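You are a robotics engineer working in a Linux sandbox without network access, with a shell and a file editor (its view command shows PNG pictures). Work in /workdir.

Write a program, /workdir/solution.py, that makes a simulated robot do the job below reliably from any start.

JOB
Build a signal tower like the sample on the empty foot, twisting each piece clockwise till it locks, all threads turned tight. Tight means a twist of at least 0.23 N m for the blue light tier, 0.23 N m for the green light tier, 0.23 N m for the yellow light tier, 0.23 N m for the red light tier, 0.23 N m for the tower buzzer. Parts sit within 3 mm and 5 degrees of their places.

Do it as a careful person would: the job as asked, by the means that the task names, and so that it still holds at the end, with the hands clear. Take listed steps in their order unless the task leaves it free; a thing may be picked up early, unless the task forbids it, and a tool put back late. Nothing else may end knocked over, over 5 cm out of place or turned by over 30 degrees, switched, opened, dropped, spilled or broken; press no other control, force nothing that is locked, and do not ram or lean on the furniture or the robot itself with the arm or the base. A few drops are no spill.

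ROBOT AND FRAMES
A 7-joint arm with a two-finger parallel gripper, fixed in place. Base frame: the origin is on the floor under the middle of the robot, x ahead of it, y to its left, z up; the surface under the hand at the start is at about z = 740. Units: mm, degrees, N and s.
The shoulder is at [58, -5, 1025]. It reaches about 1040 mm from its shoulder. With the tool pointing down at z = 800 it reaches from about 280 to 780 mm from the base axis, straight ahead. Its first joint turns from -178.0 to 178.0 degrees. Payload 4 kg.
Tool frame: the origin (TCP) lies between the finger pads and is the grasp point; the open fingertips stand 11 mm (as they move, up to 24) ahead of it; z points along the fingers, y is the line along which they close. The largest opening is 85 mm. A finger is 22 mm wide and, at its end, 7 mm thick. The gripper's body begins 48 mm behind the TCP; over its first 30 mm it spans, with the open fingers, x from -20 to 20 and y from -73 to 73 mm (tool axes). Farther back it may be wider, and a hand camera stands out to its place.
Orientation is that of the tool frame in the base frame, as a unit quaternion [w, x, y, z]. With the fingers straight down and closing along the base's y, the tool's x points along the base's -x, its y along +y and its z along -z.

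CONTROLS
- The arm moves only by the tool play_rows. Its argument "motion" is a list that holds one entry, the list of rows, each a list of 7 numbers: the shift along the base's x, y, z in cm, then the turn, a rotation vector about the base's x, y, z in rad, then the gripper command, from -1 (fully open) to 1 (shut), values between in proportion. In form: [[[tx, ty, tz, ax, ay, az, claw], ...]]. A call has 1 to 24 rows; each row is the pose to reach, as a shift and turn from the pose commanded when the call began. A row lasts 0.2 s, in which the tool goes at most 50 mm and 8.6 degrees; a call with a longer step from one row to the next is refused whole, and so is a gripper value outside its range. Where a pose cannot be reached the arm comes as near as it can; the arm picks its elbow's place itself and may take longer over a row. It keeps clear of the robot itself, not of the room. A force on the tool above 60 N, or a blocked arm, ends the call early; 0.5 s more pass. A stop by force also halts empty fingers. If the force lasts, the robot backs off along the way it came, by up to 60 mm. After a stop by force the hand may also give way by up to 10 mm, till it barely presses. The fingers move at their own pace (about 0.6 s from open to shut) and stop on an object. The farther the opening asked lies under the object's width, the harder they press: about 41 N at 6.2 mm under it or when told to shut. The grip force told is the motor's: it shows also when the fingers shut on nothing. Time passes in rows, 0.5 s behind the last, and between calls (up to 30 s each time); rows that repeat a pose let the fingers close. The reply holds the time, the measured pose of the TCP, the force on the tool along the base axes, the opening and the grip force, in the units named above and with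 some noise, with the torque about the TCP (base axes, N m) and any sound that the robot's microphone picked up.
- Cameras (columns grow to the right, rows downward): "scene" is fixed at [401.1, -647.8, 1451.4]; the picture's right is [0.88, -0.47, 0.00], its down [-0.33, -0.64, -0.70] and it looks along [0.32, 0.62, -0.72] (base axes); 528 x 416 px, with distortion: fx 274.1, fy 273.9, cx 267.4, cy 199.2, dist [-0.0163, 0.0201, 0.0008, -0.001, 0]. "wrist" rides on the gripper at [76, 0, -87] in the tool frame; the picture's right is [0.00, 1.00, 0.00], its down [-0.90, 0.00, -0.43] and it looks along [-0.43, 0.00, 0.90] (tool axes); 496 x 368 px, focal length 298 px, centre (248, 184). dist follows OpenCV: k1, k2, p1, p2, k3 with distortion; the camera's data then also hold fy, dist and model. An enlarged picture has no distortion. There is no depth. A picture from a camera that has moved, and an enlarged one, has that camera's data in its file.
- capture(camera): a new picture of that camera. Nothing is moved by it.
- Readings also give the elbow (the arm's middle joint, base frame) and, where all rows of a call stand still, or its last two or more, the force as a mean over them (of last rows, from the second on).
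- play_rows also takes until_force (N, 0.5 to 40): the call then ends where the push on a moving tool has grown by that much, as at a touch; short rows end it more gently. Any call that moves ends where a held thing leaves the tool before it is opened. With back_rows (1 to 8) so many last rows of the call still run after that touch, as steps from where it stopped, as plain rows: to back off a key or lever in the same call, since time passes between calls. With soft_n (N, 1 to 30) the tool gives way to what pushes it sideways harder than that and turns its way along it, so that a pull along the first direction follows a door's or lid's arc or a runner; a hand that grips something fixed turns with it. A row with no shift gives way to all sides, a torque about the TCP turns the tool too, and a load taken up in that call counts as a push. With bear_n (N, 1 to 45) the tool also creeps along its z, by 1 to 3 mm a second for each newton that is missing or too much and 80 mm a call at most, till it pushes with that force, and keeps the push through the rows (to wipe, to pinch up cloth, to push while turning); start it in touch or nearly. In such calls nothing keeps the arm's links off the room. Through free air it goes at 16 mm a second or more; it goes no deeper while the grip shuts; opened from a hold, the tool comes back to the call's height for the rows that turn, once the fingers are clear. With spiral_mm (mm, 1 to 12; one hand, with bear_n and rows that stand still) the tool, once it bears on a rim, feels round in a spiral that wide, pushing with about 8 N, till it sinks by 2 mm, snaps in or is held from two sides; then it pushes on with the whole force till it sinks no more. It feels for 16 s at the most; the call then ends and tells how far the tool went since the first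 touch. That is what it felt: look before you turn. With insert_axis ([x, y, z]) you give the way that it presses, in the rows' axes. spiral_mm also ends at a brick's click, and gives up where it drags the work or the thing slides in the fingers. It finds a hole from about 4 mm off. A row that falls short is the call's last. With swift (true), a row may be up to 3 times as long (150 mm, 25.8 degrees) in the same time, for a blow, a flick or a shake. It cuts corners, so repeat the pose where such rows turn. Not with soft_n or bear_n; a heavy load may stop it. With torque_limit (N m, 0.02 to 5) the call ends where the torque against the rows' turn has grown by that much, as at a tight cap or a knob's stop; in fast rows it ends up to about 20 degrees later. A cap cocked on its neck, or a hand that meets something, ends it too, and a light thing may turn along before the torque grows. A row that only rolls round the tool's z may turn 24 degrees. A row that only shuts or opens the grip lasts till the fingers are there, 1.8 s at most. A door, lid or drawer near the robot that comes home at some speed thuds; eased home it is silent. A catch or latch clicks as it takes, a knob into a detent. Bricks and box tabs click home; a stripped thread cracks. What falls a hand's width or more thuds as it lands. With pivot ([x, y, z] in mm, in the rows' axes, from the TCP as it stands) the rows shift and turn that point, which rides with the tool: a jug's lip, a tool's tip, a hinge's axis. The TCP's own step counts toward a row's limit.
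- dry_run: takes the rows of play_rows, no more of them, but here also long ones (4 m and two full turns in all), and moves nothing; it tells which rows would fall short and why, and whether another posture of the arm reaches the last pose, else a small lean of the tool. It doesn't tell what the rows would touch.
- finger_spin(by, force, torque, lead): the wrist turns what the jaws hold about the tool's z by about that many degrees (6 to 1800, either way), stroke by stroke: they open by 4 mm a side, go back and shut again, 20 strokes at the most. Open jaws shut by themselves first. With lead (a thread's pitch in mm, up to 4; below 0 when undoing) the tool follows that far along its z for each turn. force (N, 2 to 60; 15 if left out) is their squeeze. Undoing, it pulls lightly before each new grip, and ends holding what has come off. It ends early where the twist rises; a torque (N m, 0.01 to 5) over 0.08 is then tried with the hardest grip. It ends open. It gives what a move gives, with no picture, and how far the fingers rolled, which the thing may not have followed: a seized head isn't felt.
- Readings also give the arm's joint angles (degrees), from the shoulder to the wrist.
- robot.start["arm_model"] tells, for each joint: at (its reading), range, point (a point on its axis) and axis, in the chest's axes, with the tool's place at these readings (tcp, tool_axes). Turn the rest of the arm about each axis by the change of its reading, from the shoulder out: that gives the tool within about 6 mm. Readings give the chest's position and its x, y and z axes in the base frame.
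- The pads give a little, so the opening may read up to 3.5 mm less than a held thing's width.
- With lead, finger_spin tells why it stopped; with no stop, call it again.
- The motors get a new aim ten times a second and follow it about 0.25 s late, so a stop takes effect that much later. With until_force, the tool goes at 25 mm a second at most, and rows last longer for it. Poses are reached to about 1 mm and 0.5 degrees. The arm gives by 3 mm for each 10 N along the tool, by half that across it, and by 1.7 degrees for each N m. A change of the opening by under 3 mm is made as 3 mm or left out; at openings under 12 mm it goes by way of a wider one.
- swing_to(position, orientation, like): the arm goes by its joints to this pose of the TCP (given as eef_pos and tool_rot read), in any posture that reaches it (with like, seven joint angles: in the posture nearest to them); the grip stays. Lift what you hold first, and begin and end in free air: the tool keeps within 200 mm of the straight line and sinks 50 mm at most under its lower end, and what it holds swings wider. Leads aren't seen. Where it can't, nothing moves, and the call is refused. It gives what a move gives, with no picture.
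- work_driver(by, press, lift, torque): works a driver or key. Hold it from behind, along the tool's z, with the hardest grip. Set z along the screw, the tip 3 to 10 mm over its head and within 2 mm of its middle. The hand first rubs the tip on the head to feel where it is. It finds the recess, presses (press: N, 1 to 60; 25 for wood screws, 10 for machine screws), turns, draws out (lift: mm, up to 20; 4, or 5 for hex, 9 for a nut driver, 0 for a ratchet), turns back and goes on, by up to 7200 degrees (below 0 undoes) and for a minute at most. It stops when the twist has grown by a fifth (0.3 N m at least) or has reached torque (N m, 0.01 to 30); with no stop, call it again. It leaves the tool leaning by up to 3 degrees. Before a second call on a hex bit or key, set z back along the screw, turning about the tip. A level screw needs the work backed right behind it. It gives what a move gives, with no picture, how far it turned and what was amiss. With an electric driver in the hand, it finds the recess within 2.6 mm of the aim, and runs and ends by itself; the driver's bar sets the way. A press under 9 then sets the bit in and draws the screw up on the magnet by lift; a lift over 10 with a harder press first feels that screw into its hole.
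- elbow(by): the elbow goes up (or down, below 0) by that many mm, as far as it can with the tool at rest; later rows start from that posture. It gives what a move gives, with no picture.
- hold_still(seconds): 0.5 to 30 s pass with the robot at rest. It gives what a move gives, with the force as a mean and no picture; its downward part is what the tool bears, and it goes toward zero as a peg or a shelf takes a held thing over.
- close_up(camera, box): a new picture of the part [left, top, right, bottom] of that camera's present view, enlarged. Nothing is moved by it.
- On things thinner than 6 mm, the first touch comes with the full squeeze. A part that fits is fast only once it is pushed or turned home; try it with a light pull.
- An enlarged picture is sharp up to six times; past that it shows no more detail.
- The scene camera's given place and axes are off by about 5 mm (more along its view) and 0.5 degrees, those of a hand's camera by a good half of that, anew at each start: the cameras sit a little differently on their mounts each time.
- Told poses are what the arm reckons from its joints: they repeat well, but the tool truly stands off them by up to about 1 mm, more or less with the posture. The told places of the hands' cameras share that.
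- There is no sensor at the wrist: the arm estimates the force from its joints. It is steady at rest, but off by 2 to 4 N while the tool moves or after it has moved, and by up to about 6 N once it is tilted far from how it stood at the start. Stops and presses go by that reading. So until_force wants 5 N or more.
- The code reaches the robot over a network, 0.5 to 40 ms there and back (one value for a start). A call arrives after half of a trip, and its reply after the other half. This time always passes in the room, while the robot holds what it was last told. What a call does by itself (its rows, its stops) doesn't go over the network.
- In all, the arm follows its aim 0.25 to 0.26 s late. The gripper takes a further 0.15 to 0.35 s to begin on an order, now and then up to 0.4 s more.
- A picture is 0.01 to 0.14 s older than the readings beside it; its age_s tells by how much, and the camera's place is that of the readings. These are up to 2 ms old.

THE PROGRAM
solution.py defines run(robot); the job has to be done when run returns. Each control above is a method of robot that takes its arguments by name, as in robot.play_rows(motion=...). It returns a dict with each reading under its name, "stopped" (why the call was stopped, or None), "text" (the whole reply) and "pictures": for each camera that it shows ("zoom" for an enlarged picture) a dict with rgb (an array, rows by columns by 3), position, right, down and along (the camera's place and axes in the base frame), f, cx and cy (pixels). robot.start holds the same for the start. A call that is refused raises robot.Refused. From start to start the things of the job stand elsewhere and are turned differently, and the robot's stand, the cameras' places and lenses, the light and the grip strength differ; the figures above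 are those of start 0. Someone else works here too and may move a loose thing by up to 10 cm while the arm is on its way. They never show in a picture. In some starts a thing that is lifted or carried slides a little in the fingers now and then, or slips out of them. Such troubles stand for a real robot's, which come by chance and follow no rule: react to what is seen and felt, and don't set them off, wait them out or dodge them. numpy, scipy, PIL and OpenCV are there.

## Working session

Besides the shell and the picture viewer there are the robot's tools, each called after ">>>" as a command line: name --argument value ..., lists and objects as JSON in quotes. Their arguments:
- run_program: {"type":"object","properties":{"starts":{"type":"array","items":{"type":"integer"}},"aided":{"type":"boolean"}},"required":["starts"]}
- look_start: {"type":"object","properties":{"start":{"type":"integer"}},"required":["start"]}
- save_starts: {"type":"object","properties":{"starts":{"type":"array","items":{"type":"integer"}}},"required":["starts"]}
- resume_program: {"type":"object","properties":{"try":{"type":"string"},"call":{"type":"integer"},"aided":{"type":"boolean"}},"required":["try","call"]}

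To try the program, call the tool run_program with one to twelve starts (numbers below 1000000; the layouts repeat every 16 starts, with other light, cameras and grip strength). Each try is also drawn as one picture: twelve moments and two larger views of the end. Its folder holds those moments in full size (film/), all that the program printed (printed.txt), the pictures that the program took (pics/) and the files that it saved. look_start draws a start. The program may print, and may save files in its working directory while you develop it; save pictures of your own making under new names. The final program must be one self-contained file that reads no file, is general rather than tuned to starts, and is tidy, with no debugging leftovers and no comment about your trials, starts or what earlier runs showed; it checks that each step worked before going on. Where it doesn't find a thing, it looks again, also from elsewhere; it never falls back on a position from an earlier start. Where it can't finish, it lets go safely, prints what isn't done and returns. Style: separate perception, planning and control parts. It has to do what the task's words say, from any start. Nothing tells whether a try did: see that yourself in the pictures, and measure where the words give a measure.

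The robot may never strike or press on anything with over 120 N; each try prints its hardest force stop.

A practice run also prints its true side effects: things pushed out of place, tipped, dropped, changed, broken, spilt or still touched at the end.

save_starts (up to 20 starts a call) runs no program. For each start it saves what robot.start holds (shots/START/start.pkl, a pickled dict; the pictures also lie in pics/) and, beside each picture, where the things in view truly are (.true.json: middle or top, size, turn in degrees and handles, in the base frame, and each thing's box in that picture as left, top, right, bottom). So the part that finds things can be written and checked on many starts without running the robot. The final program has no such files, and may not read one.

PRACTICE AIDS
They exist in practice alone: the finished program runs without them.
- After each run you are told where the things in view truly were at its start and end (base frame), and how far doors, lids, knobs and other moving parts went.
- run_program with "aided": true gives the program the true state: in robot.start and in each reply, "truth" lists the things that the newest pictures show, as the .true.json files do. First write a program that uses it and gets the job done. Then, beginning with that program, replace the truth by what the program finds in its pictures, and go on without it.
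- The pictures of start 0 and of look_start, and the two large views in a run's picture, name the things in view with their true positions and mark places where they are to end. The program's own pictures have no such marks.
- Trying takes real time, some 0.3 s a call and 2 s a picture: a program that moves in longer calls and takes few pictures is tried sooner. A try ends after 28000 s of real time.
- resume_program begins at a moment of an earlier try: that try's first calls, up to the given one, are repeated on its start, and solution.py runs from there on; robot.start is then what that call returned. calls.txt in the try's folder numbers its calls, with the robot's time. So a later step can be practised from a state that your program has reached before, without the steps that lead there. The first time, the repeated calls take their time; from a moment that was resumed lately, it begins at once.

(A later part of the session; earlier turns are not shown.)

```bash
cd /workdir && cat src/p2_perception.py src/p3_planning.py
```

```text
# ---- Colours and outlines -------------------------------------------------------------

HUES = {"blue": (226, 26, 0.5), "green": (130, 40, 0.5), "yellow": (42, 14, 0.68), "red": (0, 16, 0.6)}
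CIRCLE = np.array([level(heading)[:2] for heading in range(0, 360, 15)])
FINGER_OUTLINE = np.array([[12, 37, 16], [12, 46, 16], [-11, 37, 16], [-11, 37, -24], [14, 55, 4],
                           [14, 73, -30], [20, 73, -75], [-20, 32, -75]], float)   # open, in the tool's frame


def colour_masks(rgb, paler=0.0):
    """One layer for each of COLOURS, by its hue, the tolerance of that, and its least saturation."""
    hue, saturation, value = cv2.split(cv2.cvtColor(cv2.GaussianBlur(rgb, (0, 0), 0.7), cv2.COLOR_RGB2HSV))
    layers = [(np.abs(wrap(hue - middle)) < tolerance) & (saturation > least - paler) & (value > 15.0)
              for middle, tolerance, least in map(HUES.get, COLOURS)]
    return np.dstack(layers).astype(np.float32)


def piece_mask(view):
    """Pixels that are dark or strongly coloured, as the pieces are and the table is not."""
    brightness = cv2.GaussianBlur(view.rgb.mean(axis=2), (0, 0), 0.7)
    return (brightness < 0.6 * np.percentile(brightness, 70)) | colour_masks(view.rgb).any(axis=2)


def paint(image, pixels, value):
    """Fills the convex hull of some pixels."""
    corners = np.rint(8.0 * (np.clip(pixels, -9999.0, 9999.0) - 0.5)).astype(np.int32)
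    cv2.fillConvexPoly(image, cv2.convexHull(corners), value, shift=3)


def finger_mask(view, tool):
    mask = np.zeros(view.rgb.shape[:2], np.uint8)
    for side in (-1.0, 1.0):
        paint(mask, view.project(tool.to_world(FINGER_OUTLINE * [1.0, side, 1.0])), 1)
    return mask > 0


def find_lumps(view, tool, table_z, reach=520.0, step=2.0):
    """Places on the table where a whole wrist picture shows something of a piece's size."""
    mask = piece_mask(view) & ~finger_mask(view, tool)
    grid = plane_grid(view.on_plane(view.middle, UP * (table_z + RADIUS), UP), UP, reach, step)
    flat = (view.sample(grid, mask.astype(np.float32)) > 0.5).astype(np.uint8)
    flat = cv2.morphologyEx(flat, cv2.MORPH_CLOSE, cv2.getStructuringElement(cv2.MORPH_ELLIPSE, (5, 5)))
    _, gaps, stats, _ = cv2.connectedComponentsWithStats(1 - flat, connectivity=4)
    flat[stats[gaps, cv2.CC_STAT_AREA] * step ** 2 < np.pi * RADIUS ** 2] = 1
    depth = cv2.GaussianBlur(cv2.distanceTransform(flat, cv2.DIST_L2, 5) * step, (0, 0), 1.5)
    return [grid[index] for index in peaks(depth, 14.0, int(50 / step)) if depth[index] < 42.0]


def side_points(view, base, heights, radius=RADIUS):
    """Points on the side of an upright piece that face the camera, as one row."""
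    outward = np.array([level(heading) for heading in range(0, 360, 5)])
    points = base + radius * outward + np.asarray(heights, float)[:, None, None] * UP
    toward = view.pose.pos - points
    facing = np.sum(toward * outward, axis=-1) > 0.1 * np.linalg.norm(toward, axis=-1)
    return points[facing & view.shows(points, 1.0)][None]


def name_by_side(view, top):
    """What carries a contact mark: a colour, OTHER for any other tier, the foot, or None if unclear."""
    side = side_points(view, top.centre, np.linspace(-34.0, -18.0, 5))
    if side.shape[1] < 40:
        return None
    shares = view.sample(side, colour_masks(view.rgb))[0].mean(axis=0)
    if shares.max() > 0.5:
        return COLOURS[shares.argmax()]
    face = np.median(view.sample(plane_grid(top.centre, UP, 12.0, 2.0)))
    if np.median(view.sample(side)) > 1.15 * face:
        return OTHER
    flange = side_points(view, top.centre, [-38.0], radius=31.0)
    return FOOT if flange.size and np.percentile(view.sample(flange).mean(axis=2), 70) < 1.15 * face else None


def find_upright(view, place, table_z):
    """The name and the mark of what stands upright near a place; None for what isn't known."""
    for name in (COLOURS[0], BUZZER):
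        top, pattern = np.r_[place[:2], table_z + height_of(name)], pattern_of(name)
        mark = find_mark(view, top, UP, pattern, 26.0) or find_mark(view, top, UP, pattern, 26.0, True, (4.0,))
        if mark and abs(mark.centre[2] - top[2]) < 20.0:
            name = BUZZER if name == BUZZER else name_by_side(view, mark)
            return name, Mark(view.on_plane(view.project(mark.centre), UP * (table_z + height_of(name)), UP), UP)
    return None, None


def find_tower(view, near, reach, table_z, step=4.0):
    """A full stack of coloured tiers on a foot: its place and its colours from the bottom up."""
    masks = colour_masks(view.rgb)
    grid = plane_grid(np.array([near[0], near[1], table_z + FOOT_HEIGHT - NECK]), UP, reach, step)
    toward = (view.pose.pos - grid) * [1.0, 1.0, 0.0]
    toward *= RADIUS / (np.linalg.norm(toward, axis=-1, keepdims=True) + 1e-6)
    faces = [grid + toward @ turn(UP, angle) for angle in (-40, 0, 40)]
    shares = [np.mean([view.sample(face + UP * (TIER_BODY * (tier + 0.5) + rise), masks)
                       for face in faces for rise in (-11, 0, 11)], axis=0) for tier in range(len(COLOURS))]
    best, found = 0.45, None
    for order in itertools.permutations(range(len(COLOURS))):
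        score = np.min([share[..., colour] for share, colour in zip(shares, order)], axis=0)
        score = cv2.GaussianBlur(score, (0, 0), 3.0 / step)
        if score.max() > best:
            best = score.max()
            found = grid[np.unravel_index(score.argmax(), score.shape)], [COLOURS[colour] for colour in order]
    return found


# ---- Fallen pieces --------------------------------------------------------------------

def sketch(view, name, mark, shrink):
    """A small picture of how a piece would look: 0 beside it, else DARK or TINTED."""
    image, mouth, floor = np.zeros((3, *(view.size[::-1] // shrink).astype(int)), np.uint8)
    rim = CIRCLE @ plane_axes(mark.normal)
    underside = flipped(name, mark).centre
    eye = (view.pose.pos - underside) @ mark.normal

    def circle(height, radius):
        return view.project(underside + height * mark.normal + radius * rim) / shrink

    bands = BUZZER_BANDS if name == BUZZER else TIER_BANDS
    for low, high, radius, look in sorted(bands, key=lambda band: -abs(eye - (band[0] + band[1]) / 2)):
        paint(image, np.concatenate([circle(low, radius), circle(high, radius)]), look)
    if eye < 0.0 and name != BUZZER:
        paint(mouth, circle(0.0, HOLLOW_RADIUS), 1)
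        paint(floor, circle(NECK, RADIUS), 1)
        image[mouth & floor > 0] = TINTED
    return image


def classify(view, name):
    """Each pixel as 0 for the table, TINTED for the named colour, or DARK; shadows keep the table's hue."""
    logs = np.log(cv2.GaussianBlur(view.rgb, (0, 0), 1.5) + 4.0)
    brightness, coolness = logs.mean(axis=2), logs[..., 2] - logs[..., 0]
    table = brightness > np.percentile(brightness, 55)
    brightness, coolness = brightness - np.median(brightness[table]), coolness - np.median(coolness[table])
    looks = ((brightness < -1.1) | ((brightness < -0.3) & (coolness > 0.13))) * np.uint8(DARK)
    if name != BUZZER:
        looks[colour_masks(view.rgb, 0.15)[..., COLOURS.index(name)] > 0] = TINTED
    return looks


def fit_shape(view, hidden, name, place, table_z, shrink=3):
    """The mark of a piece that rests near a place in any attitude, by its shape alone; or None."""
    rows, columns = (view.size[::-1] // shrink).astype(int)
    small = np.s_[shrink // 2:rows * shrink:shrink, shrink // 2:columns * shrink:shrink]
    looks, seen = classify(view, name)[small], ~hidden[small]
    patch = (shrink * view.pixel_size(place)) ** 2
    if name != BUZZER and np.sum(seen & (looks == TINTED)) * patch < 300.0:
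        return None

    def supposed(guess, standing):
        return resting(name, guess, standing * UP if standing else level(3.0 * guess[2]), table_z)

    def score(guess, standing):
        """The area on which the sketch is right, less that on which it covers table."""
        drawn = sketch(view, name, supposed(guess, standing), shrink)
        covered = seen & (drawn > 0)
        return (np.sum(drawn[covered] == looks[covered]) - np.sum(looks[covered] == 0)) * patch

    fits = []
    for standing, heading in [(1, 0.0), (-1, 0.0)] + [(0, heading) for heading in range(0, 360, 45)]:
        first = np.r_[place[:2], heading / 3.0]
        fit = minimize(lambda guess: -score(guess, standing), first, method="Nelder-Mead",
                       options={"initial_simplex": first + 8.0 * np.eye(4, 3), "xatol": 0.5, "fatol": 5.0})
        fits.append((-fit.fun, supposed(fit.x, standing)))
    best, mark = max(fits, key=lambda fit: fit[0])
    drawn = sketch(view, name, mark, shrink)
    border = seen & (cv2.dilate(drawn, np.ones((11, 11), np.uint8)) > 0) & (drawn == 0)
    filled = best > 0.55 * max(np.sum(seen & (drawn > 0)) * patch, 1400.0)
    whole = drawn[2:-2, 2:-2].sum() == drawn.sum()
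    return mark if filled and whole and np.sum(looks[border] > 0) < border.sum() / 2 else None


def slant(view, mark):
    return angle_between(view.pose.pos - mark.centre, mark.normal)


def find_lying_rings(view, name, shape, table_z):
    """The mark of a piece that lies about where a shape does, if its rings face the camera; else None."""
    middle = middle_of(name, shape)
    for side in sorted(range(-180, 180, 12), key=abs):
        guess = resting(name, middle, level(heading_of(shape.normal) + side), table_z)
        mark = slant(view, guess) < 75.0 and find_mark(view, *guess, pattern_of(name), 22.0, True)
        if mark and abs(mark.normal[2]) < 0.2 and abs(mark.centre[2] - guess.centre[2]) < 12.0:
            return Mark(view.on_plane(view.project(mark.centre), guess.centre, UP), level(heading_of(mark.normal)))
    return None


def find_fallen(view, tool, name, place, table_z, others, axis=None):
    """The mark of a piece in any attitude near a place, among the other pieces' marks; or None.

    Its rings tell best how it rests. Without them the shape gives its axis, and the top is the end that
    is out of view; or, if both are, the end known before.
    """
    hidden = finger_mask(view, tool)
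    for other, mark in others.items():
        if 35.0 < flat_distance(middle_of(other, mark), place) < 100.0:
            hidden |= sketch(view, other, mark, 1) > 0
    shape = fit_shape(view, hidden, name, place, table_z)
    tier_top = np.r_[place[:2], table_z + TIER_BODY + NECK]
    if shape is None or (name == BUZZER and find_mark(view, tier_top, UP, CONTACT, 26.0)):
        return None
    upright = resting(name, middle_of(name, shape), UP, table_z)
    mark = find_lying_rings(view, name, shape, table_z) or find_mark(view, *upright, pattern_of(name), 20.0, True)
    if mark:
        return mark
    near, far = sorted((shape, flipped(name, shape)), key=lambda end: slant(view, end))
    if slant(view, near) < 55.0:
        return far
    return flipped(name, shape) if axis is not None and shape.normal @ axis < -0.5 else shape


# ---- Taking pictures ------------------------------------------------------------------

class Eyes:
    """Takes pictures, and turns them into marks and named things."""

    def __init__(self, robot, tool):
        self.robot = robot
        self.mount = np.zeros(6)
        self.lens = View(robot.start["pictures"]["wrist"])
        self.on_tool = Pose(tool.to_local(self.lens.told.pos), tool.rot.T @ self.lens.told.rot)

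    def scene(self):
        height, width = np.shape(self.robot.start["pictures"]["scene"]["rgb"])[:2]
        return View(self.robot.close_up(camera="scene", box=[0, 0, width, height])["pictures"]["zoom"])

    def wide(self):
        return View(self.robot.capture(camera="wrist")["pictures"]["wrist"], self.mount)

    def close(self, tool, point, half):
        """An enlarged wrist picture of what lies within `half` of a point; None if that is out of view."""
        lens = self.lens
        lens.pose = mounted(Pose(tool.to_world(self.on_tool.pos), tool.rot @ self.on_tool.rot), self.mount)
        if not lens.shows(point, 8.0):
            return None
        extent = np.minimum(lens.size / lens.size[1] * half * lens.focal / lens.pose.to_local(point)[2], lens.size / 2)
        middle = np.clip(lens.project(point), extent, lens.size - extent)
        box = np.clip(np.r_[middle - extent, middle + extent], 0.0, np.tile(lens.size, 2))
        return View(self.robot.close_up(camera="wrist", box=box.tolist())["pictures"]["zoom"], self.mount)

    def mark(self, tool, name, expected, reach=12.0, rises=(0.0,)):
        """The named piece's mark near the expected one, or None."""
        view = self.close(tool, expected.centre, 22.0 + reach)
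        return view and find_mark(view, *expected, pattern_of(name), reach, True, rises)

    def piece(self, tool, name, expected, table_z, others):
        """The mark of a piece that rests about as expected, upright or fallen; or None."""
        if is_upright(expected):
            return self.mark(tool, name, expected, rises=(0.0, 5.0))
        middle = middle_of(name, expected)
        view = self.close(tool, middle, 55.0)
        return view and find_fallen(view, tool, name, middle, table_z, others, expected.normal)

    def identify(self, tool, lump, table_z, others, lost=None):
        """The name and the mark of the thing at a lump; None for what isn't known.

        Only the lost piece, if one is named, is also looked for in other attitudes than upright.
        """
        view = self.close(tool, lump, 55.0)
        if view is None:
            return None, None
        name, mark = find_upright(view, lump, table_z)
        fallen = lost and name in (None, OTHER) and find_fallen(view, tool, lost, lump, table_z, others)
        return (lost, fallen) if fallen else (name, mark)
# ======================================================================================
# Planning
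# ======================================================================================

GRIP_HEIGHT = 29.0      # of the TCP over a piece's underside: the fingertips stay above that
STANDOFF = 70.0         # from where a grip is approached, along the fingers
STEEPEST_PLACING = 25.0  # with more tilt the hand camera can't tell how a held piece leans
TURNING_TILT = -30.0    # a fallen piece is taken with this tilt, and set down with a quarter turn more
TWIST_ROOM = 115.0      # of turn that the arm must have left when it sets a piece on
SLIDE_ROOM = 12.0       # is left under a carried piece, besides the usual gap, in case it slides
RETREAT = 40.0          # by which the open fingers are drawn back
CLEAR, FAR = 15.0, 50.0  # gaps: one that is enough, and one beyond which more doesn't count

Post = namedtuple("Post", "place radius top")   # an upright cylinder to keep clear of


def tool_pose(point, heading, tilt):
    """The fingers close level; the camera is on the heading's side, and they lean toward it by tilt."""
    rot = turn(UP, heading) @ turn([0, 1, 0], -tilt) @ np.diag([1.0, -1.0, -1.0])
    return Pose(np.asarray(point, float), rot)


def tool_heading(pose):
    return heading_of(pose.rot[:, 1]) + 90.0


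def grip_point(name, mark):
    if is_lying(mark):
        return flipped(name, mark).centre + RADIUS * mark.normal + (GRIP_HEIGHT - RADIUS) * UP
    return middle_of(name, mark) + (GRIP_HEIGHT - height_of(name) / 2) * UP


def box_points(*spans, spacing=12.0):
    axes = [np.linspace(low, high, int(np.ceil((high - low) / spacing)) + 1) for low, high in spans]
    points = np.stack(np.meshgrid(*axes), axis=-1).reshape(-1, 3)
    return points[np.any((points == points.min(axis=0)) | (points == points.max(axis=0)), axis=1)]


def tube_points(radius, start, end, spacing=15.0):
    rim = np.array([radius * level(heading) for heading in range(0, 360, 20)])
    heights = np.linspace(start, end, int(np.ceil(abs(end - start) / spacing)) + 1)
    return (rim + heights[:, None, None] * UP).reshape(-1, 3)


HAND = np.concatenate([
    box_points((-12, 12), (26, 50), (-20, 20)), box_points((-12, 12), (-50, -26), (-20, 20)),   # fingers
    box_points((-20, 20), (30, 73), (-88, -22)), box_points((-20, 20), (-73, -30), (-88, -22)),  # knuckles
    box_points((-20, 20), (-30, 30), (-88, -48)),                                               # palm
    box_points((-54, -30), (-16, 16), (-120, -83)),                                             # connector
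    box_points((38, 100), (-16, 16), (-125, -82)), box_points((35, 82), (-48, 48), (-170, -136)),  # cameras
    tube_points(40, -95, -250), tube_points(48, -250, -350),                                    # wrist
])


def outline(name, held):
    """Points on a held piece, in the tool's frame."""
    return held.centre + tube_points(RADIUS, -height_of(name), 0.0) @ turn_onto(UP, held.normal).T


def gaps(poses, body, posts):
    """For each post, the least distance of the body's points from it; below 0 where they overlap."""
    points = np.concatenate([pose.to_world(body) for pose in poses])
    least = []
    for place, radius, top in posts:
        near = points[points[:, 2] < top + FAR]
        out, above = np.hypot(near[:, 0] - place[0], near[:, 1] - place[1]) - radius, near[:, 2] - top
        least.append(np.where((out > 0) & (above > 0), np.hypot(out, above), np.maximum(out, above)).min(initial=FAR))
    return np.array(least)


def piece_post(name, mark):
    middle = middle_of(name, mark)
    if is_lying(mark):
        return Post(middle, np.hypot(RADIUS, height_of(name) / 2), middle[2] + RADIUS)
    return Post(middle, RADIUS, middle[2] + height_of(name) / 2)


def fixture_posts(place, table_z, top):
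    """A foot's plate, its flange with the cable gland, and what stands on it."""
    return [Post(place, 84.0, table_z + 8.0), Post(place, 58.0, table_z + 32.0), Post(place, RADIUS + 2.0, top)]


class Planner:
    """Chooses poses and routes that the arm reaches with its elbow up and its camera facing away."""

    def __init__(self, start):
        model = start["arm_model"]
        chest = Pose(np.array(start["chest position"], float), np.array(start["chest axes"], float).T)
        joints = chest.to_world(np.array(model["point"], float))
        self.shoulder = np.array([joints[0, 0], joints[0, 1], joints[1, 2]])
        self.upper_arm, self.forearm = np.linalg.norm(joints[3] - joints[1]), np.linalg.norm(joints[5] - joints[3])
        self.hand_length = np.linalg.norm(chest.to_world(np.array(model["tcp"], float)) - joints[5])

    def bearing(self, point):
        return heading_of(point - self.shoulder)

    def at(self, bearing, distance, z):
        return np.r_[(self.shoulder + distance * level(bearing))[:2], z]

    def roll(self, pose):
        """How far the camera is turned from facing straight away from the robot."""
        return wrap(tool_heading(pose) - self.bearing(pose.backed(self.hand_length).pos))

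    def reaches(self, pose, spare=12.0):
        """Whether the arm gets to a pose with so many mm and degrees to spare, its wrist not folded back."""
        line = pose.backed(self.hand_length).pos - self.shoulder
        stretch, span = np.linalg.norm(line), self.upper_arm + self.forearm
        if not 0.36 * span + spare < stretch < span - spare or flat_distance(pose.pos, self.shoulder) < 250.0 + spare:
            return False
        droop = np.arccos((stretch ** 2 + self.forearm ** 2 - self.upper_arm ** 2) / (2 * stretch * self.forearm))
        forearm = tool_pose(line, heading_of(line), angle_between(line, -UP) - np.degrees(droop))
        wrist = forearm.rot.T @ pose.rot
        swivel, bend, spin = heading_of(-wrist[:, 2]), angle_between(wrist[:, 2], UP), heading_of(wrist[2])
        return (abs(self.roll(pose)) < 162.0 - spare
                and (bend < 8.0 or min(140.0 - abs(swivel), 125.0 - bend, 170.0 - abs(spin)) > spare))

    def within_reach(self, pose):
        """The pose, moved toward the robot or away from it as far as reaching it needs."""
        outward = level(self.bearing(pose.pos))
        options = (pose.shifted(shift * outward) for shift in sorted(range(-400, 150, 10), key=abs))
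        return next((option for option in options if self.reaches(option, 15.0)), pose)

    def line(self, start, goal, step, angle_step):
        """Poses along a straight line, turning the way round that the wrist allows."""
        yaw = wrap(tool_heading(goal) - tool_heading(start))
        yaw += 360.0 * round((self.roll(goal) - self.roll(start) - yaw) / 360.0)
        rest = Rotation.from_matrix(turn(UP, -yaw) @ goal.rot @ start.rot.T).as_rotvec()
        angle = abs(yaw) + np.degrees(np.linalg.norm(rest))
        count = max(1, int(np.ceil(max(np.linalg.norm(goal.pos - start.pos) / step, angle / angle_step))))
        return [Pose(start.pos + part * (goal.pos - start.pos),
                     turn(UP, part * yaw) @ Rotation.from_rotvec(part * rest).as_matrix() @ start.rot)
                for part in np.arange(1, count + 1) / count]

    def path(self, waypoints, step, angle_step):
        return [pose for start, goal in zip(waypoints, waypoints[1:])
                for pose in self.line(start, goal, step, angle_step)]

    def route(self, start, goal, posts, table_z, load=None):
        """Waypoints from start to goal that keep clear of the posts, or None.

        Between its ends the way stays above the loose pieces; a load is carried no higher than it must be.
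        """
        def raised(pose, z):
            return self.within_reach(pose.shifted(UP * (z - pose.pos[2]))) if z > pose.pos[2] else pose

        body = HAND if load is None else np.concatenate([HAND, load])
        hang = max(pose.pos[2] - pose.to_world(body)[:, 2].min() for pose in (start, goal))
        lowest = table_z + TIER_BODY + NECK + CLEAR + hang
        if load is not None:
            body = np.concatenate([body, load + SLIDE_ROOM * UP])
        halfway = self.line(start, goal, 20.0, 10.0)
        halfway = halfway[len(halfway) // 2]
        options = []
        for z in lowest + np.r_[0.0, SLIDE_ROOM, 50:251:50]:
            first, last = raised(start, z), raised(goal, z)
            bearing = (self.bearing(start.pos) + self.bearing(goal.pos)) / 2
            detour = Pose(self.at(bearing, 420.0, max(z, goal.pos[2])), halfway.rot)
            options += [[start, first, last, goal], [start, first, detour, last, goal]]
            if load is not None and z < min(lowest + 50.0, goal.pos[2]):
                for side, distance in itertools.product(range(-120, 121, 40), (90.0, 135.0)):
                    gate = goal.shifted(distance * level(heading_of(start.pos - goal.pos) + side))
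                    options.append([start, first, Pose(np.r_[gate.pos[:2], z], gate.rot), gate, goal])

        def effort(waypoints):
            places = np.array([pose.pos for pose in waypoints])
            lengths = np.linalg.norm(np.diff(places, axis=0), axis=1)
            heights = (places[1:, 2] + places[:-1, 2]) / 2 - table_z
            return lengths @ (np.ones_like(heights) if load is None else heights)

        at_ends = gaps([start, goal], body, posts)
        best, best_lack = None, CLEAR
        for waypoints in sorted(options, key=effort):
            poses = self.path(waypoints, 15.0, 8.0)
            if all(self.reaches(pose, 5.0) for pose in poses):
                lack = np.max(np.minimum(at_ends, CLEAR) - gaps(poses, body, posts), initial=0.0)
                if lack < 1.0:
                    return waypoints
                if lack < best_lack:
                    best, best_lack = waypoints, lack
        return best

    def grip_options(self, mark, bearing):
        """Costs, headings and tilts of the grips on a piece.

        A fallen piece is best taken so that it can be given a quarter turn; any other grip only fetches it.
        """
        around, tilts = bearing + np.arange(-135, 136, 15), range(0, 49, 6)
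        if is_upright(mark):
            return [(8.0 * (tilt > STEEPEST_PLACING), heading, tilt) for tilt in tilts for heading in around]
        turning, fetching = around, [(45.0, heading) for heading in around]
        if is_lying(mark):
            along = heading_of(mark.normal)
            turning, fetching = [along], [(45.0, along), (45.0, along + 180), (75.0, along + 90), (75.0, along - 90)]
        return ([(0.0, heading, TURNING_TILT) for heading in turning]
                + [(cost, heading, tilt) for tilt in tilts for cost, heading in fetching])

    def grip(self, name, mark, posts, blocked=()):
        """The grip on a piece that is clearest of the posts with the least tilt, or None.

        Headings that were found blocked are shunned.
        """
        point = grip_point(name, mark)
        best, best_cost = None, np.inf
        for cost, heading, tilt in self.grip_options(mark, self.bearing(point)):
            cost += 0.3 * abs(tilt) + 0.02 * abs(wrap(heading - self.bearing(point)))
            cost += 60.0 * sum(abs(wrap(2.0 * (heading - other))) < 80.0 for other in blocked)
            pose = tool_pose(point, heading, tilt)
            poses = [pose, pose.backed(STANDOFF / 2), pose.backed(STANDOFF), pose.shifted(40.0 * UP)]
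            if cost < best_cost and all(map(self.reaches, poses)):
                lack = CLEAR + 3.0 - gaps(poses, HAND, posts)
                cost += 2.0 * np.maximum(lack, 0.0).sum() + 8.0 * np.maximum(lack - CLEAR, 0.0).sum()
                if cost < best_cost:
                    best, best_cost = pose, cost
        return best

    def holding(self, held, top, heading):
        """The tool's pose that has a held piece upright, with the middle of its top at a point."""
        rot = turn_onto(held.normal, -UP)
        rot = tool_pose(top, 0.0, 0.0).rot @ rot
        rot = turn(UP, heading - tool_heading(Pose(top, rot))) @ rot
        return Pose(top - rot @ held.centre, rot)

    def placing_heading(self, held, top, posts):
        """The heading to set a held piece on with, so that the whole twist is in reach and clear."""
        posts = [post for post in posts if flat_distance(post.place, top) > RADIUS]
        for roll in (55, 35, 75, 15, 95, -5, 115):
            pose = self.holding(held, top, self.bearing(top) + roll)
            poses = [pose.turned(turn(UP, -angle), top) for angle in np.linspace(0.0, TWIST_ROOM, 7)]
            poses += [pose.shifted(30.0 * UP), poses[-1].backed(RETREAT)]
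            if all(self.reaches(option, 8.0) for option in poses) and np.all(gaps(poses, HAND, posts) > 10.0):
                return self.bearing(top) + roll
        return None

    def rests(self, name, held, tool, foot, table_z, posts):
        """Ways to set a held piece down before the foot: the tool's pose, and the piece's mark then.

        The piece comes as near to upright as the grip allows; roomy places come first, then near ones.
        """
        def cost(place):
            room = min(flat_distance(place, post.place) - post.radius for post in posts)
            return flat_distance(place, tool.pos) + 20.0 * max(0.0, 80.0 - room)

        def free(poses):
            return all(map(self.reaches, poses)) and np.all(gaps(poses, HAND, posts) > 8.0)

        places = sorted((self.at(self.bearing(foot) + side, distance, table_z) for side in range(-24, 25, 8)
                         for distance in (440.0, 490.0, 540.0, 590.0)), key=cost)
        normal = tool.rot @ held.normal
        sideways = level(heading_of(normal if normal[2] > -0.7 else -tool.rot[:, 2]))
        for axis, place in itertools.product((UP, sideways, -UP), places):
            rot = turn_onto(normal, axis) @ tool.rot
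            for roll in (0, 45, -45, 90, -90) if angle_between(rot[:, 2], -UP) < TURNING_TILT + 96.0 else ():
                yaw = turn(UP, self.bearing(place) + roll - tool_heading(Pose(place, rot)))
                mark = resting(name, place, yaw @ axis, table_z)
                pose = Pose(mark.centre - yaw @ rot @ held.centre, yaw @ rot)
                poses = [pose, pose.shifted(STANDOFF * UP), pose.backed(RETREAT)]
                if is_lying(mark):
                    turning = tool_pose(grip_point(name, mark), heading_of(mark.normal), TURNING_TILT)
                    poses += [turning, turning.backed(STANDOFF)]
                if pose.to_world(HAND)[:, 2].min() > table_z and free(poses):
                    yield pose, mark
                    break

    def lookout(self, point, roll, distance, least_tilt=0):
        """A pose with the fingers pointing at a point from a distance, as upright as can be reached."""
        poses = [tool_pose(point, self.bearing(point) + roll, tilt).backed(distance) for tilt in range(least_tilt, 46, 3)]
        return next((pose for pose in poses if self.reaches(pose, 15.0)), self.within_reach(poses[-1]))

    def overviews(self, bearing, table_z):
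        """High poses that show the far and the near part of the table at a bearing."""
        return (tool_pose(self.at(bearing, 540.0, table_z + 390.0), bearing, 45.0),
                tool_pose(self.at(bearing, 440.0, table_z + 360.0), bearing, 20.0))
```

```bash
cd /workdir && cat src/p4_control.py src/p5_job.py
```

```text
# ======================================================================================
# Control
# ======================================================================================

WIDEST = 85.0
OPEN = 74.0             # round a piece
TOUCH_FORCE = 8.0       # N
STOP_RISE = 0.33        # N m: a sudden rise like this shows a thread's end stop
STOP_TORQUE = 0.7       # N m: and so does this much in all
SLIP_TORQUE = 0.3       # N m: this much for longer than a thread takes to tighten shows that the pads slip


class Mishap(Exception):
    """A step didn't work out."""


class Arm:
    """Moves the tool through poses. `pose` is where it is measured, `aim` where it is told to be."""

    def __init__(self, robot, planner):
        self.robot, self.planner = robot, planner
        self.claw = -1.0
        self.ranges = np.array(robot.start["arm_model"]["range"], float)
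        self._read(robot.start)
        self.aim = self.pose

    def _read(self, reply):
        w, x, y, z = reply["tool_rot"]
        self.pose = Pose(np.array(reply["eef_pos"], float), Rotation.from_quat([x, y, z, w]).as_matrix())
        self.opening = reply["opening"]
        self.joints = np.array(reply["joint angles"], float)
        self.torque = reply["moment"][2]
        self.force = np.array(reply["ft_force"])
        return reply["stopped"]

    def _play(self, poses, **options):
        """Plays the poses; returns why that ended early, or None."""
        for first in range(0, len(poses), 24):
            chunk = poses[first:first + 24]
            rows = [np.r_[(pose.pos - self.aim.pos) / 10.0, Rotation.from_matrix(pose.rot @ self.aim.rot.T).as_rotvec(),
                          self.claw].tolist() for pose in chunk]
            stopped = self._read(self.robot.play_rows(motion=[rows], **options))
            self.aim = self.pose if stopped else chunk[-1]
            if stopped:
                return stopped
        return None

    def holds(self):
        return self.claw > 0.0 and self.opening > 20.0

    def cramped(self):
        """Whether a joint is at its end, or the wrist has turned over."""
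        room = np.minimum(self.joints - self.ranges[:, 0], self.ranges[:, 1] - self.joints)
        return room.min() < 4.0 or self.joints[5] < 0.0 or not self.planner.reaches(self.pose, 5.0)

    def follow(self, waypoints):
        """Through free air; slower with a piece in the hand."""
        self.aim = self.pose
        step = 20.0 if self.holds() else 40.0
        stopped = self._play(self.planner.path([self.pose, *waypoints], step, 7.0) + [waypoints[-1]])
        if stopped or np.linalg.norm(self.pose.pos - waypoints[-1].pos) > 6.0:
            raise Mishap(stopped or "the arm fell short")

    def feel(self, goal):
        """Goes slowly toward a pose; tells whether it touched something on the way."""
        self.aim = start = self.pose
        before = self.force
        stopped = self._play(self.planner.line(start, goal, 4.0, 2.0), until_force=TOUCH_FORCE)
        if stopped:
            way = unit(goal.pos - start.pos)
            self.aim = start.shifted(way * ((self.pose.pos - start.pos) @ way))
            note("   touch", np.linalg.norm(goal.pos - self.pose.pos).round(1), self.force - before)
        return bool(stopped)

    def fingers(self, opening):
        self.claw = 1.0 - 2.0 * opening / WIDEST
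        self._play([self.aim] * 4)

    def swing(self, goal, keep_posture=False):
        """By the joints; unless the posture is kept, into the one with the elbow up and the wrist mid-range."""
        x, y, z, w = Rotation.from_matrix(goal.rot).as_quat().tolist()
        like = self.joints.tolist() if keep_posture else [self.planner.bearing(goal.pos), 10, 0, 100, 0, 30, 0]
        stopped = self._read(self.robot.swing_to(position=goal.pos.tolist(), orientation=[w, x, y, z], like=like))
        self.aim = self.pose
        if stopped:
            raise Mishap(stopped)

    def steady_torque(self):
        """The torque about the vertical, as a mean at rest; above 0 it resists a clockwise turn."""
        readings = []
        for _ in range(3):
            self._read(self.robot.hold_still(seconds=0.5))
            readings.append(self.torque)
        note("   steady", readings)
        return float(np.mean(readings))

    def twist(self, pivot, sink, sweep):
        """Turns the held piece clockwise, aimed lower by sink so as to bear on it, until it meets its stop.

        The sweep goes in one move, the rest in small steps with the torque read at rest after each.
        It never turns back, which would loosen the thread. Returns the angle turned.
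        """
        start, idle, torques = self.pose, self.torque, []

        def pose_at(angle):
            return start.turned(turn(UP, -angle), pivot).shifted(-sink * UP)

        stopped = self._play([pose_at(0.0)] * 2 + [pose_at(angle) for angle in np.arange(0.0, sweep, 5.0)])
        for angle in np.arange(sweep, TWIST_ROOM, 0.75):
            if stopped or self._play([pose_at(angle)] * 2):
                break
            torques.append(self.torque - idle)
            slipping = len(torques) >= 28 and np.percentile(torques[-28:], 20) > SLIP_TORQUE
            if slipping or torques[-1] > STOP_TORQUE or torques[-1] - np.median(torques[-9:]) > STOP_RISE:
                break
        note("   steps", angle, np.round(torques, 2).tolist())
        return angle


# ======================================================================================
# The job
# ======================================================================================

ATTEMPTS = 10           # for each piece
TIGHT = 0.23            # N m, as asked
SLIDES = (0.0, -4.0, 4.0, -8.0, -12.0, -17.0, -22.0)   # how far a piece may have slid in the fingers


def note(*words):
    pass


class Job:
    """Keeps the map of the table and works through the sample's pieces."""

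    def __init__(self, robot):
        self.troubles = (Mishap, robot.Refused)
        self.planner = Planner(robot.start)
        self.arm = Arm(robot, self.planner)
        self.eyes = Eyes(robot, self.arm.pose)
        self.table_z = TABLE_Z
        self.loose = {}         # name: mark, for the pieces that are neither built in nor in the hand
        self.strays = []        # places of things without a name
        self.sample = None      # the sample's place
        self.order = []         # the pieces that it is made of, from the bottom up
        self.built = []
        self.neck = None        # the middle of the top of the tower so far; at first, of the foot
        self.in_hand = None     # the name of the piece in the hand
        self.held = None        # its mark, in the tool's frame

    # ---- Getting about ----

    def posts(self, but=None):
        posts = [piece_post(name, mark) for name, mark in self.loose.items() if name != but]
        posts += [Post(place, 30.0, self.table_z + TIER_BODY + NECK) for place in self.strays]
        if self.neck is not None:
            posts += fixture_posts(self.neck, self.table_z, self.neck[2])
        if self.sample is not None:
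            top = self.table_z + FOOT_HEIGHT + len(COLOURS) * TIER_BODY + BUZZER_HEIGHT
            posts += fixture_posts(self.sample, self.table_z, top) + [Post(self.sample, RADIUS + 12.0, top)]
        return posts

    def travel(self, goal):
        load = outline(self.in_hand, self.held) if self.arm.holds() else None
        waypoints = self.planner.route(self.arm.pose, goal, self.posts(), self.table_z, load)
        if waypoints is None:
            raise Mishap("there is no clear way")
        self.arm.follow(waypoints[1:])

    def unwind(self):
        """Lifts the hand high and brings the arm back into its usual posture, as far as that goes."""
        tool = self.arm.pose
        high = self.planner.overviews(self.planner.bearing(tool.pos), self.table_z)[1]
        note("unwind", self.arm.joints)
        with contextlib.suppress(*self.troubles):
            for rise in np.arange(100.0, high.pos[2] - tool.pos[2] + 20.0, 100.0):
                self.arm.swing(self.planner.within_reach(tool.shifted(rise * UP)), keep_posture=True)
            self.arm.swing(high)

    # ---- Looking ----

    def map_view(self, lost=None):
        """Enters what the wrist camera shows into the map."""
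        view = self.eyes.wide()
        if self.sample is None:
            found = find_tower(view, self.arm.pose.pos, 600.0, self.table_z)
            if found:
                self.sample, self.order = found[0], found[1] + [BUZZER]
        towers = [(self.sample, self.table_z + 230.0), (self.neck, self.neck is not None and self.neck[2])]
        columns = [view.on_plane(view.project(np.r_[place[:2], z]), UP * (self.table_z + RADIUS), UP)
                   for place, top in towers if place is not None for z in np.arange(self.table_z, top, 15.0)]
        for lump in find_lumps(view, self.arm.pose, self.table_z):
            places = [middle_of(name, mark) for name, mark in self.loose.items()]
            nearest = min((flat_distance(lump, place) for place in places + columns), default=np.inf)
            if nearest < 16.0 or not 250.0 < flat_distance(lump, self.planner.shoulder) < 950.0:
                continue
            wanted = lost if lost not in self.loose and nearest > 35.0 else None
            name, mark = self.eyes.identify(self.arm.pose, lump, self.table_z, self.loose, wanted)
            note("lump", lump, name, mark and (*mark,))
            if name in self.built or (name == FOOT and self.neck is not None):
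                continue
            place = middle_of(name, mark) if mark else lump
            self.strays = [other for other in self.strays if flat_distance(other, place) > 45.0]
            if name == FOOT:
                self.neck = mark.centre
            elif name is not None:
                self.loose[name] = mark
            elif nearest > 45.0:
                self.strays.append(place)

    def scan(self, bearing, views, done, lost=None):
        """Looks over the table beside a bearing, far (row 0) or near (row 1), until done() holds."""
        for side, row in views:
            if abs(bearing + side) < 135.0 and not done():
                self.travel(self.planner.overviews(bearing + side, self.table_z)[row])
                self.map_view(lost)
        return done()

    def survey(self):
        """Finds the foot, the sample and the loose pieces."""
        hint = find_tower(self.eyes.scene(), self.planner.shoulder, 1100.0, self.table_z, step=6.0)
        bearing = self.planner.bearing(hint[0] if hint else self.arm.pose.pos)
        note("hint", hint)
        self.arm.swing(self.planner.overviews(bearing, self.table_z)[0])
        sweep = [(side, 0) for side in (0, 14, -14, -35, -60, -85, -48, 7, 35, 60, 85)]
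        if not self.scan(bearing, sweep, lambda: self.neck is not None):
            raise Mishap("the empty foot isn't in sight")
        around = [(20, 0), (-20, 0), (-20, 1), (20, 1), (45, 1), (45, 0), (0, 0), (-45, 0), (-45, 1)]
        self.scan(self.planner.bearing(self.neck), around, lambda: self.order and set(self.order) <= set(self.loose))
        if not self.order:
            raise Mishap("the sample can't be read")

    def calibrate(self):
        """Sees the foot from several sides, which gives its place and the camera's place on the hand."""
        sightings = []
        for roll, distance, tilt in ((0, 220, 0), (-90, 80, 36), (-90, 70, 0), (0, 70, 0), (90, 70, 0), (90, 80, 36)):
            self.travel(self.planner.lookout(self.neck, roll, distance, tilt))
            view = self.eyes.close(self.arm.pose, self.neck, 40.0)
            mark = view and find_mark(view, self.neck, UP, CONTACT, 20.0, rises=(0.0, 6.0, -6.0))
            if mark:
                sightings.append((view.told, view.pose.to_local(mark.centre)))
        if len(sightings) < 5:
            raise Mishap("the foot can't be measured")
        self.eyes.mount, self.neck = solve_mount(sightings)
        self.table_z = self.neck[2] - FOOT_HEIGHT
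        self.loose = {name: resting(name, mark.centre, UP, self.table_z) for name, mark in self.loose.items()}
        note("mount", self.eyes.mount[:3], np.degrees(self.eyes.mount[3:]), self.neck)

    def seat(self, name):
        """Where the middle of a piece's top is once it is locked on the tower."""
        return self.neck + UP * (height_of(name) - NECK)

    def look_at_seat(self, name):
        """The mark of a piece that is on the tower's neck, or None."""
        seat = self.seat(name)
        self.travel(self.planner.lookout(seat, 20.0, 60.0))
        mark = self.eyes.mark(self.arm.pose, name, Mark(seat, UP), rises=(0.0, 4.0, 8.0))
        return mark if mark and np.linalg.norm(mark.centre - seat) < 18.0 else None

    def search(self, name, last):
        """Looks for a piece that isn't where it was last: round that place first, then all over."""
        mark = flat_distance(last, self.neck) < 60.0 and self.look_at_seat(name)
        if mark:
            self.loose[name] = mark
            return
        self.travel(self.planner.lookout(np.r_[last[:2], self.table_z], 0.0, 300.0))
        self.map_view(name)
        around = [(0, 0), (22, 0), (22, 1), (-22, 1), (-22, 0), (-48, 0), (-48, 1), (0, 1), (48, 1), (48, 0)]
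        if not self.scan(self.planner.bearing(last), around, lambda: name in self.loose, name):
            raise Mishap("it isn't in sight")

    def held_mark(self):
        return Mark(self.arm.pose.to_world(self.held.centre), self.arm.pose.rot @ self.held.normal)

    def look_at_held(self):
        """Measures how the piece sits in the hand; returns its mark in the base frame."""
        tool = self.arm.pose
        mark = self.arm.holds() and self.eyes.mark(tool, self.in_hand, self.held_mark(), 16.0, SLIDES)
        if not mark:
            raise Mishap("it isn't seen in the hand")
        self.held = Mark(tool.to_local(mark.centre), mark.normal @ tool.rot)
        note("held", self.in_hand, mark.centre, np.degrees(mark.normal[:2]), "local", self.held.centre)
        return mark

    # ---- Taking and putting down ----

    def placing_heading(self, name, held):
        heading = self.planner.placing_heading(held, self.seat(name), self.posts(name))
        if heading is None:
            raise Mishap("the twist is out of reach")
        return heading

    def plan_grip(self, name, blocked):
        mark = self.loose[name]
        if flat_distance(mark.centre, self.neck) < RADIUS:
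            point = grip_point(name, mark)
            return tool_pose(point, self.placing_heading(name, Mark(UP * (point - mark.centre), -UP)), 0.0)
        grip = self.planner.grip(name, mark, self.posts(name), blocked)
        if grip is None:
            del self.loose[name]
            raise Mishap("it is out of reach")
        return grip

    def corrected(self, name, grip, confirmed):
        """The grip, put right by a new look at the piece; None if it needs planning anew.

        A place that was confirmed from elsewhere holds good where the piece can't be made out from here.
        """
        before = self.loose.pop(name)
        mark = self.eyes.piece(self.arm.pose, name, before, self.table_z, self.loose) or (before if confirmed else None)
        if mark is None or np.linalg.norm(middle_of(name, mark) - middle_of(name, before)) > 20.0:
            note("not there", mark)
            self.search(name, before.centre)
            return None
        self.loose[name] = mark
        shift = middle_of(name, mark) - middle_of(name, before)
        most_turn = 30.0 if confirmed or is_upright(mark) else 8.0
        if np.linalg.norm(shift) > 12.0 or angle_between(mark.normal, before.normal) > most_turn:
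            note("replan", *mark)
            return None
        if not is_upright(mark):
            self.loose[name] = Mark(before.centre + shift, before.normal)   # as the closing fingers will set it
        return grip.shifted(shift)

    def pick(self, name):
        """Closes the fingers on a piece, wherever it is; returns its mark."""
        blocked, places = [], []
        for _ in range(ATTEMPTS):
            if name not in self.loose:
                self.search(name, self.arm.pose.pos)
            places.append(middle_of(name, self.loose[name]))
            confirmed = len(places) > 1 and np.linalg.norm(places[-1] - places[-2]) < 6.0
            grip = self.plan_grip(name, blocked)
            note("grip", name, grip.pos, self.loose[name].normal, round(self.planner.roll(grip)),
                 round(np.degrees(np.arcsin(grip.rot[2, 0]))), gaps([grip], HAND, self.posts(name)).min().round())
            self.travel(grip.backed(STANDOFF))
            grip = self.corrected(name, grip, confirmed)
            if grip:
                self.arm.follow([grip.backed(44.0)])
                grip = self.corrected(name, grip, confirmed)
            if grip is None:
                continue
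            if self.arm.feel(grip):
                missing = np.linalg.norm(self.arm.pose.pos - grip.pos)
                self.arm.follow([self.arm.pose.backed(5.0 if missing < 6.0 else 45.0)])
                note("blocked", missing)
                if missing >= 6.0:
                    blocked.append(tool_heading(grip))
                    continue
            self.arm.fingers(0.0)
            mark = self.loose.pop(name)
            self.in_hand, self.held = name, Mark(self.arm.pose.to_local(mark.centre), mark.normal @ self.arm.pose.rot)
            if not self.arm.holds():
                raise Mishap("the fingers missed it")
            return self.look_at_held() if is_upright(mark) else mark
        raise Mishap("it can't be gripped")

    def release(self):
        """Opens the fingers and draws them back."""
        self.arm.fingers(OPEN)
        self.in_hand = self.held = None
        self.arm.follow([self.arm.pose.backed(RETREAT)])

    def put_down(self):
        """Sets the held piece on a free place of the table, as near to upright as the grip allows.

        An early touch means that the place is taken; one as early elsewhere, that the piece hangs low.
        """
        allowed = 22.0
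        rests = self.planner.rests(self.in_hand, self.held, self.arm.pose, self.neck, self.table_z, self.posts())
        for pose, mark in itertools.islice(rests, 4):
            note("put down", self.in_hand, *mark, round(self.planner.roll(pose)), round(np.degrees(np.arcsin(pose.rot[2, 0]))))
            self.travel(pose.shifted(60.0 * UP))
            self.arm.feel(pose.shifted(-6.0 * UP))
            early = self.arm.pose.pos[2] - pose.pos[2]
            if early < allowed:
                self.loose[self.in_hand] = mark
                self.release()
                return
            allowed = early + 6.0
        raise Mishap("there is no place to put it down")

    def free_hand(self):
        """Ends any grip without dropping what the hand still holds, and leaves the arm free to move."""
        if self.in_hand:
            self.arm.fingers(0.0)
            if not self.arm.holds() or self.sits_on_neck(self.in_hand, self.held_mark(), most_tilt=7.5):
                self.release()
        if self.arm.cramped():
            self.unwind()
        if self.in_hand:
            self.put_down()

    # ---- Building ----

    def sits_on_neck(self, name, mark, most_tilt=3.0):
        """Whether a piece is over the neck and level, somewhere between the thread's start and its end."""
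        seat = self.seat(name)
        return (flat_distance(mark.centre, seat) < 4.5 and angle_between(mark.normal, UP) < most_tilt
                and -3.0 < mark.centre[2] - seat[2] < THREAD_DROP + 1.5)

    def set_on(self, name):
        """Carries the held piece to the tower and lowers it until the thread takes; returns its mark."""
        top = self.seat(name) + THREAD_DROP * UP
        heading = self.placing_heading(name, self.held)
        self.travel(self.planner.holding(self.held, top + 30.0 * UP, heading))
        for offset in ((0, 0), (0, 0), (2, 0), (-2, 0), (0, 2), (0, -2)):
            above = top + np.r_[offset, 10.0]
            self.look_at_held()
            for _ in range(3):
                self.arm.follow([self.planner.holding(self.held, above, heading)])
                mark = self.look_at_held()
                if flat_distance(mark.centre, above) < 0.7 and angle_between(mark.normal, UP) < 1.0:
                    break
            self.arm.feel(self.arm.pose.shifted(UP * (top[2] - 5.0 - mark.centre[2])))
            mark = self.look_at_held()
            if self.sits_on_neck(name, mark):
                return mark
            note("not on", mark.centre - top)
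            self.arm.follow([self.arm.pose.shifted(10.0 * UP)])
        raise Mishap("it doesn't go onto the neck")

    def tighten(self, name, mark, sweep):
        """Twists the held piece home and lets go; returns the torque that it bore at the end."""
        sink = 1.2 + np.clip(mark.centre[2] - self.seat(name)[2], 0.0, THREAD_DROP)
        angle = self.arm.twist(mark.centre, sink, sweep)
        loaded = self.arm.steady_torque()
        if not self.sits_on_neck(name, self.look_at_held(), most_tilt=7.5):
            back = [self.arm.pose.turned(turn(UP, part), mark.centre) for part in (angle / 2, angle)]
            self.arm.follow([*back, back[-1].shifted(15.0 * UP)])
            raise Mishap("the thread doesn't take")
        self.loose[name] = Mark(self.seat(name), UP)
        self.arm.fingers(OPEN)
        torque = loaded - self.arm.steady_torque()
        note("twist", name, angle, round(torque, 2))
        self.release()
        return torque

    def try_to_fit(self, name):
        """One go at getting a piece onto the tower and tight, from wherever it is; tells whether it is."""
        self.free_hand()
        mark = self.pick(name)
        if self.sits_on_neck(name, mark):
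            tight = self.tighten(name, mark, 1.5) > 1.3 * TIGHT
        elif is_upright(mark) and angle_between(self.held.normal, -UP) < STEEPEST_PLACING + 8.0:
            tight = self.tighten(name, self.set_on(name), THREAD_TURN - 5.0) > 2.0 * TIGHT
        else:
            self.put_down()
            return False
        mark = self.look_at_seat(name)
        note("placed", name, tight, mark and (mark.centre - self.seat(name), np.degrees(mark.normal[:2])))
        if not (tight and mark and self.sits_on_neck(name, mark) and mark.centre[2] < self.seat(name)[2] + 1.5):
            return False
        del self.loose[name]
        self.built.append(name)
        self.neck = mark.centre
        return True

    def fit(self, name):
        problem = "it doesn't lock"
        for _ in range(ATTEMPTS):
            try:
                if self.try_to_fit(name):
                    return
            except self.troubles as trouble:
                problem = trouble
                note("TROUBLE", name, trouble)
        raise Mishap(f"{name}: {problem}")

    def build(self):
        self.arm.fingers(OPEN)
        self.survey()
        note({k: v.centre.round().tolist() for k, v in self.loose.items()}, self.strays, self.sample, self.order)
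        self.calibrate()
        for name in self.order:
            self.fit(name)

    def withdraw(self):
        """Leaves the hand empty, and clear of the work."""
        try:
            self.free_hand()
            self.travel(self.planner.overviews(self.planner.bearing(self.arm.pose.pos), self.table_z)[1])
        except self.troubles as trouble:
            print(f"The hand could not be drawn clear: {trouble}.")


def run(robot):
    job = Job(robot)
    try:
        job.build()
        print("The tower is built and tight:", ", ".join(job.built))
    except job.troubles as trouble:
        missing = [name for name in job.order if name not in job.built] or ["the whole tower"]
        print(f"Stopped ({trouble}). Not done: {', '.join(missing)}.")
    job.withdraw()
```

```bash
cd /workdir && dev/sum.sh 025 200 | awk '/== 025_start45/{f=1} /== 025_start46/{f=0} f' ; cat src/dev_drop.py src/dev_tail.py; cat dev/sum.sh
```

```text
== 025_start45 Stopped (yellow: stopped in row 7: the held thing left the tool; the commanded pose is now the measured one).  | grip force 43.4 calls 306 | 91.75/0.95 91.75/0.44 2.25/0.83 
DROP blue
      truth 35 blu (616, -238, 848, 157, 49)
      truth 36 blu (482, -188, 765, 57, 90)
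TROUBLE blue dropped for practice
      truth 37 blu (450, -238, 765, 57, 90)
put down blue [ 436.2 -228.1  784.6] [0. 0. 1.] 122 60
      truth 49 blu (440, -231, 824, -173, 18)
placed green False (array([-0.1,  0.1,  0.3]), array([-0.1, -0.1]))
DROP yellow
      truth 160 yel (846, -70, 830, -70, 24)
      truth 161 yel (909, -137, 767, 160, 160)
TROUBLE yellow dropped for practice
replan [ 909.7 -132.2  740.6] [-0. -0. -1.]
      truth 190 yel (910, -135, 771, 163, 164)
put down yellow [ 564.8 -192.9  765.6] [0.4 0.9 0. ] -68 -42
      truth 191 yel (580, -187, 826, 140, 104)
      truth 192 yel (565, -190, 823, 142, 100)
      truth 193 yel (566, -192, 765, 155, 91)
not there Mark(centre=array([ 576.3, -173.8,  765.6]), normal=array([0.4, 0.9, 0. ]))
      truth 207 yel (568, -193, 765, 157, 90)
put down yellow [ 556.1 -213.1  784.6] [0. 0. 1.] 117 60
   !! 220 play_rows [572.6, -196.8, 829.0] 0.0 stopped in row 7: the held thing left the tool; the commanded pose is now the measured one ['stopped in row 7: the held thing left the tool; the commande
      truth 220 yel (567, -254, 766, 168, 91)
TROUBLE yellow stopped in row 7: the held thing left the tool; the commanded pose is now the measured one
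      truth 221 yel (568, -251, 765, 170, 90)
put down yellow [ 602.  -232.8  784.6] [0. 0. 1.] 115 60
      truth 233 yel (600, -246, 803, -106, 97)
      truth 234 yel (611, -211, 815, 15, 58)
      truth 235 yel (611, -211, 773, 15, 58)
      truth 236 yel (613, -199, 765, -22, 90)
not there None
put down yellow [ 581.6 -241.   765.6] [-0.9 -0.4  0. ] 45 0
      truth 250 yel (602, -233, 826, 113, 90)
      truth 252 yel (603, -233, 765, 113, 90)
      truth 253 yel (598, -222, 765, 109, 91)
      truth 254 yel (598, -219, 765, 113, 90)
replan [ 576.6 -228.7  765.6] [-0.9 -0.4  0. ]
put down yellow [ 602.  -232.8  784.6] [0. 0. 1.] 115 60
   !! 264 play_rows [593.2, -222.1, 828.5] 35.7 stopped in row 5: the held thing left the tool; the commanded pose is now the measured one ['stopped in row 5: the held thing left the tool; the command
      truth 264 yel (565, -216, 762, -15, 180)
TROUBLE yellow stopped in row 5: the held thing left the tool; the commanded pose is now the measured one
put down yellow [ 564.7 -192.8  765.6] [0.4 0.9 0. ] 117 60
      truth 278 yel (565, -215, 824, 87, 123)
      truth 279 yel (557, -210, 826, 156, 91)
      truth 280 yel (557, -210, 765, 156, 91)
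      truth 281 yel (559, -211, 765, 157, 90)
put down yellow [ 556.1 -213.1  784.6] [0. 0. 1.] 117 60
   !! 289 play_rows [560.1, -209.5, 827.8] 31.8 stopped in row 7: the held thing left the tool; the commanded pose is now the measured one ['stopped in row 7: the held thing left the tool; the command
      truth 289 yel (512, -292, 765, 149, 90)
TROUBLE yellow stopped in row 7: the held thing left the tool; the commanded pose is now the measured one
put down yellow [ 521.6 -280.   784.6] [0. 0. 1.] 117 60

# ---- practice only: let some pieces fall, tumbled, the first time they are carried
import random, os
_set_on = Job.set_on
_dropped = {}
def _drop_set_on(self, name):
    rng = random.Random(int.from_bytes(os.urandom(4), "big"))
    if _dropped.get(name, 0) < DROP.get(name, 0):
        _dropped[name] = _dropped.get(name, 0) + 1
        p = self.arm.pose
        for _ in range(300):
            place = p.pos + rng.uniform(0, 0.7) * (self.neck - p.pos) + np.array([rng.uniform(-30, 30), rng.uniform(-30, 30), 0])
            place[2] = self.table_z + rng.uniform(90, 115)
            goal = tool_pose(place, rng.uniform(-180, 180), rng.choice([-1, 1]) * rng.uniform(35, 55))
            if self.planner.reaches(goal) and self.planner.reaches(goal.backed(45)) and gaps([goal], np.r_[HAND, outline(name, self.held)], self.posts()).min() > 20:
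                note("DROP", name)
                self.travel(goal)
                self.arm.fingers(OPEN)
                raise Mishap("dropped for practice")
    return _set_on(self, name)
Job.set_on = _drop_set_on
DROP = {"blue": 1, "yellow": 1, "red": 1, "buzzer": 1}


np.set_printoptions(precision=1, suppress=True, linewidth=200)
_log = open("log.txt", "w")
_joints = open("joints.txt", "w")
def note(*words):
    print(*words, file=_log, flush=True)

class _Spy:
    def __init__(s, r): s._r = r; s.n = 0; s.seen = {}; s.grip = 0
    def __getattr__(s, k):
        v = getattr(s._r, k)
        if k in ("start", "Refused"): return v
        def call(**kw):
            o = v(**kw); s.n += 1
            extra = [x for x in o["text"].split("\n") if any(w in x.lower() for w in ("sound", "thud", "click", "crack", "short", "left", "heard"))]
            if (o.get("stopped") and "as much as was asked" not in o["stopped"]) or extra:
                note("   !!", s.n, k, o.get("eef_pos"), o.get("opening"), o.get("stopped"), extra)
            if "joint angles" in o: s.grip = max(getattr(s, "grip", 0) if "grip" in s.__dict__ else 0, o["gripper_force"])
            if k in ("play_rows", "swing_to"): print(s.n, k, *o["eef_pos"], *o["tool_rot"], *o["joint angles"], *o["elbow"], file=_joints, flush=True)
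            for t in o.get("truth") or []:
                key = t["name"].split()[0][:3] if "tier" in t["name"] else "buz"
                val = (*map(int, t["centre"]), int(t["yaw"]), t["tilt"])
                old = s.seen.get(key)
                if old is None or max(abs(a - b) for a, b in zip(old[:3] + old[4:], val[:3] + val[4:])) > 1 or abs(old[3] - val[3]) > 25:
                    s.seen[key] = val; note("      truth", s.n, key, val)
            return o
        return call
_run = run
def run(robot):
    import traceback
    spy = _Spy(robot)
    try:
        _run(spy)
    except Exception:
        note(traceback.format_exc()); print(traceback.format_exc()[-300:])
    note("grip force", spy.grip, "calls", spy.n)
#!/bin/bash
# summary of a run number
for d in $(ls -d /workdir/runs/$1_start* | sort -t t -k3 -n); do echo "== $(basename $d) $(grep -v '^$' $d/printed.txt | tail -1 | cut -c1-110) | $(tail -1 $d/log.txt) | $(grep '^twist' $d/log.txt | awk '{printf "%s/%s ",$3,$4}')"; grep -E "TROUBLE|!!|not there|not on|blocked|put down|Error|DROP|replan|truth.*, [1-9][0-9]+\)|placed .* False" $d/log.txt | uniq | cut -c1-${2:-130}; done
```

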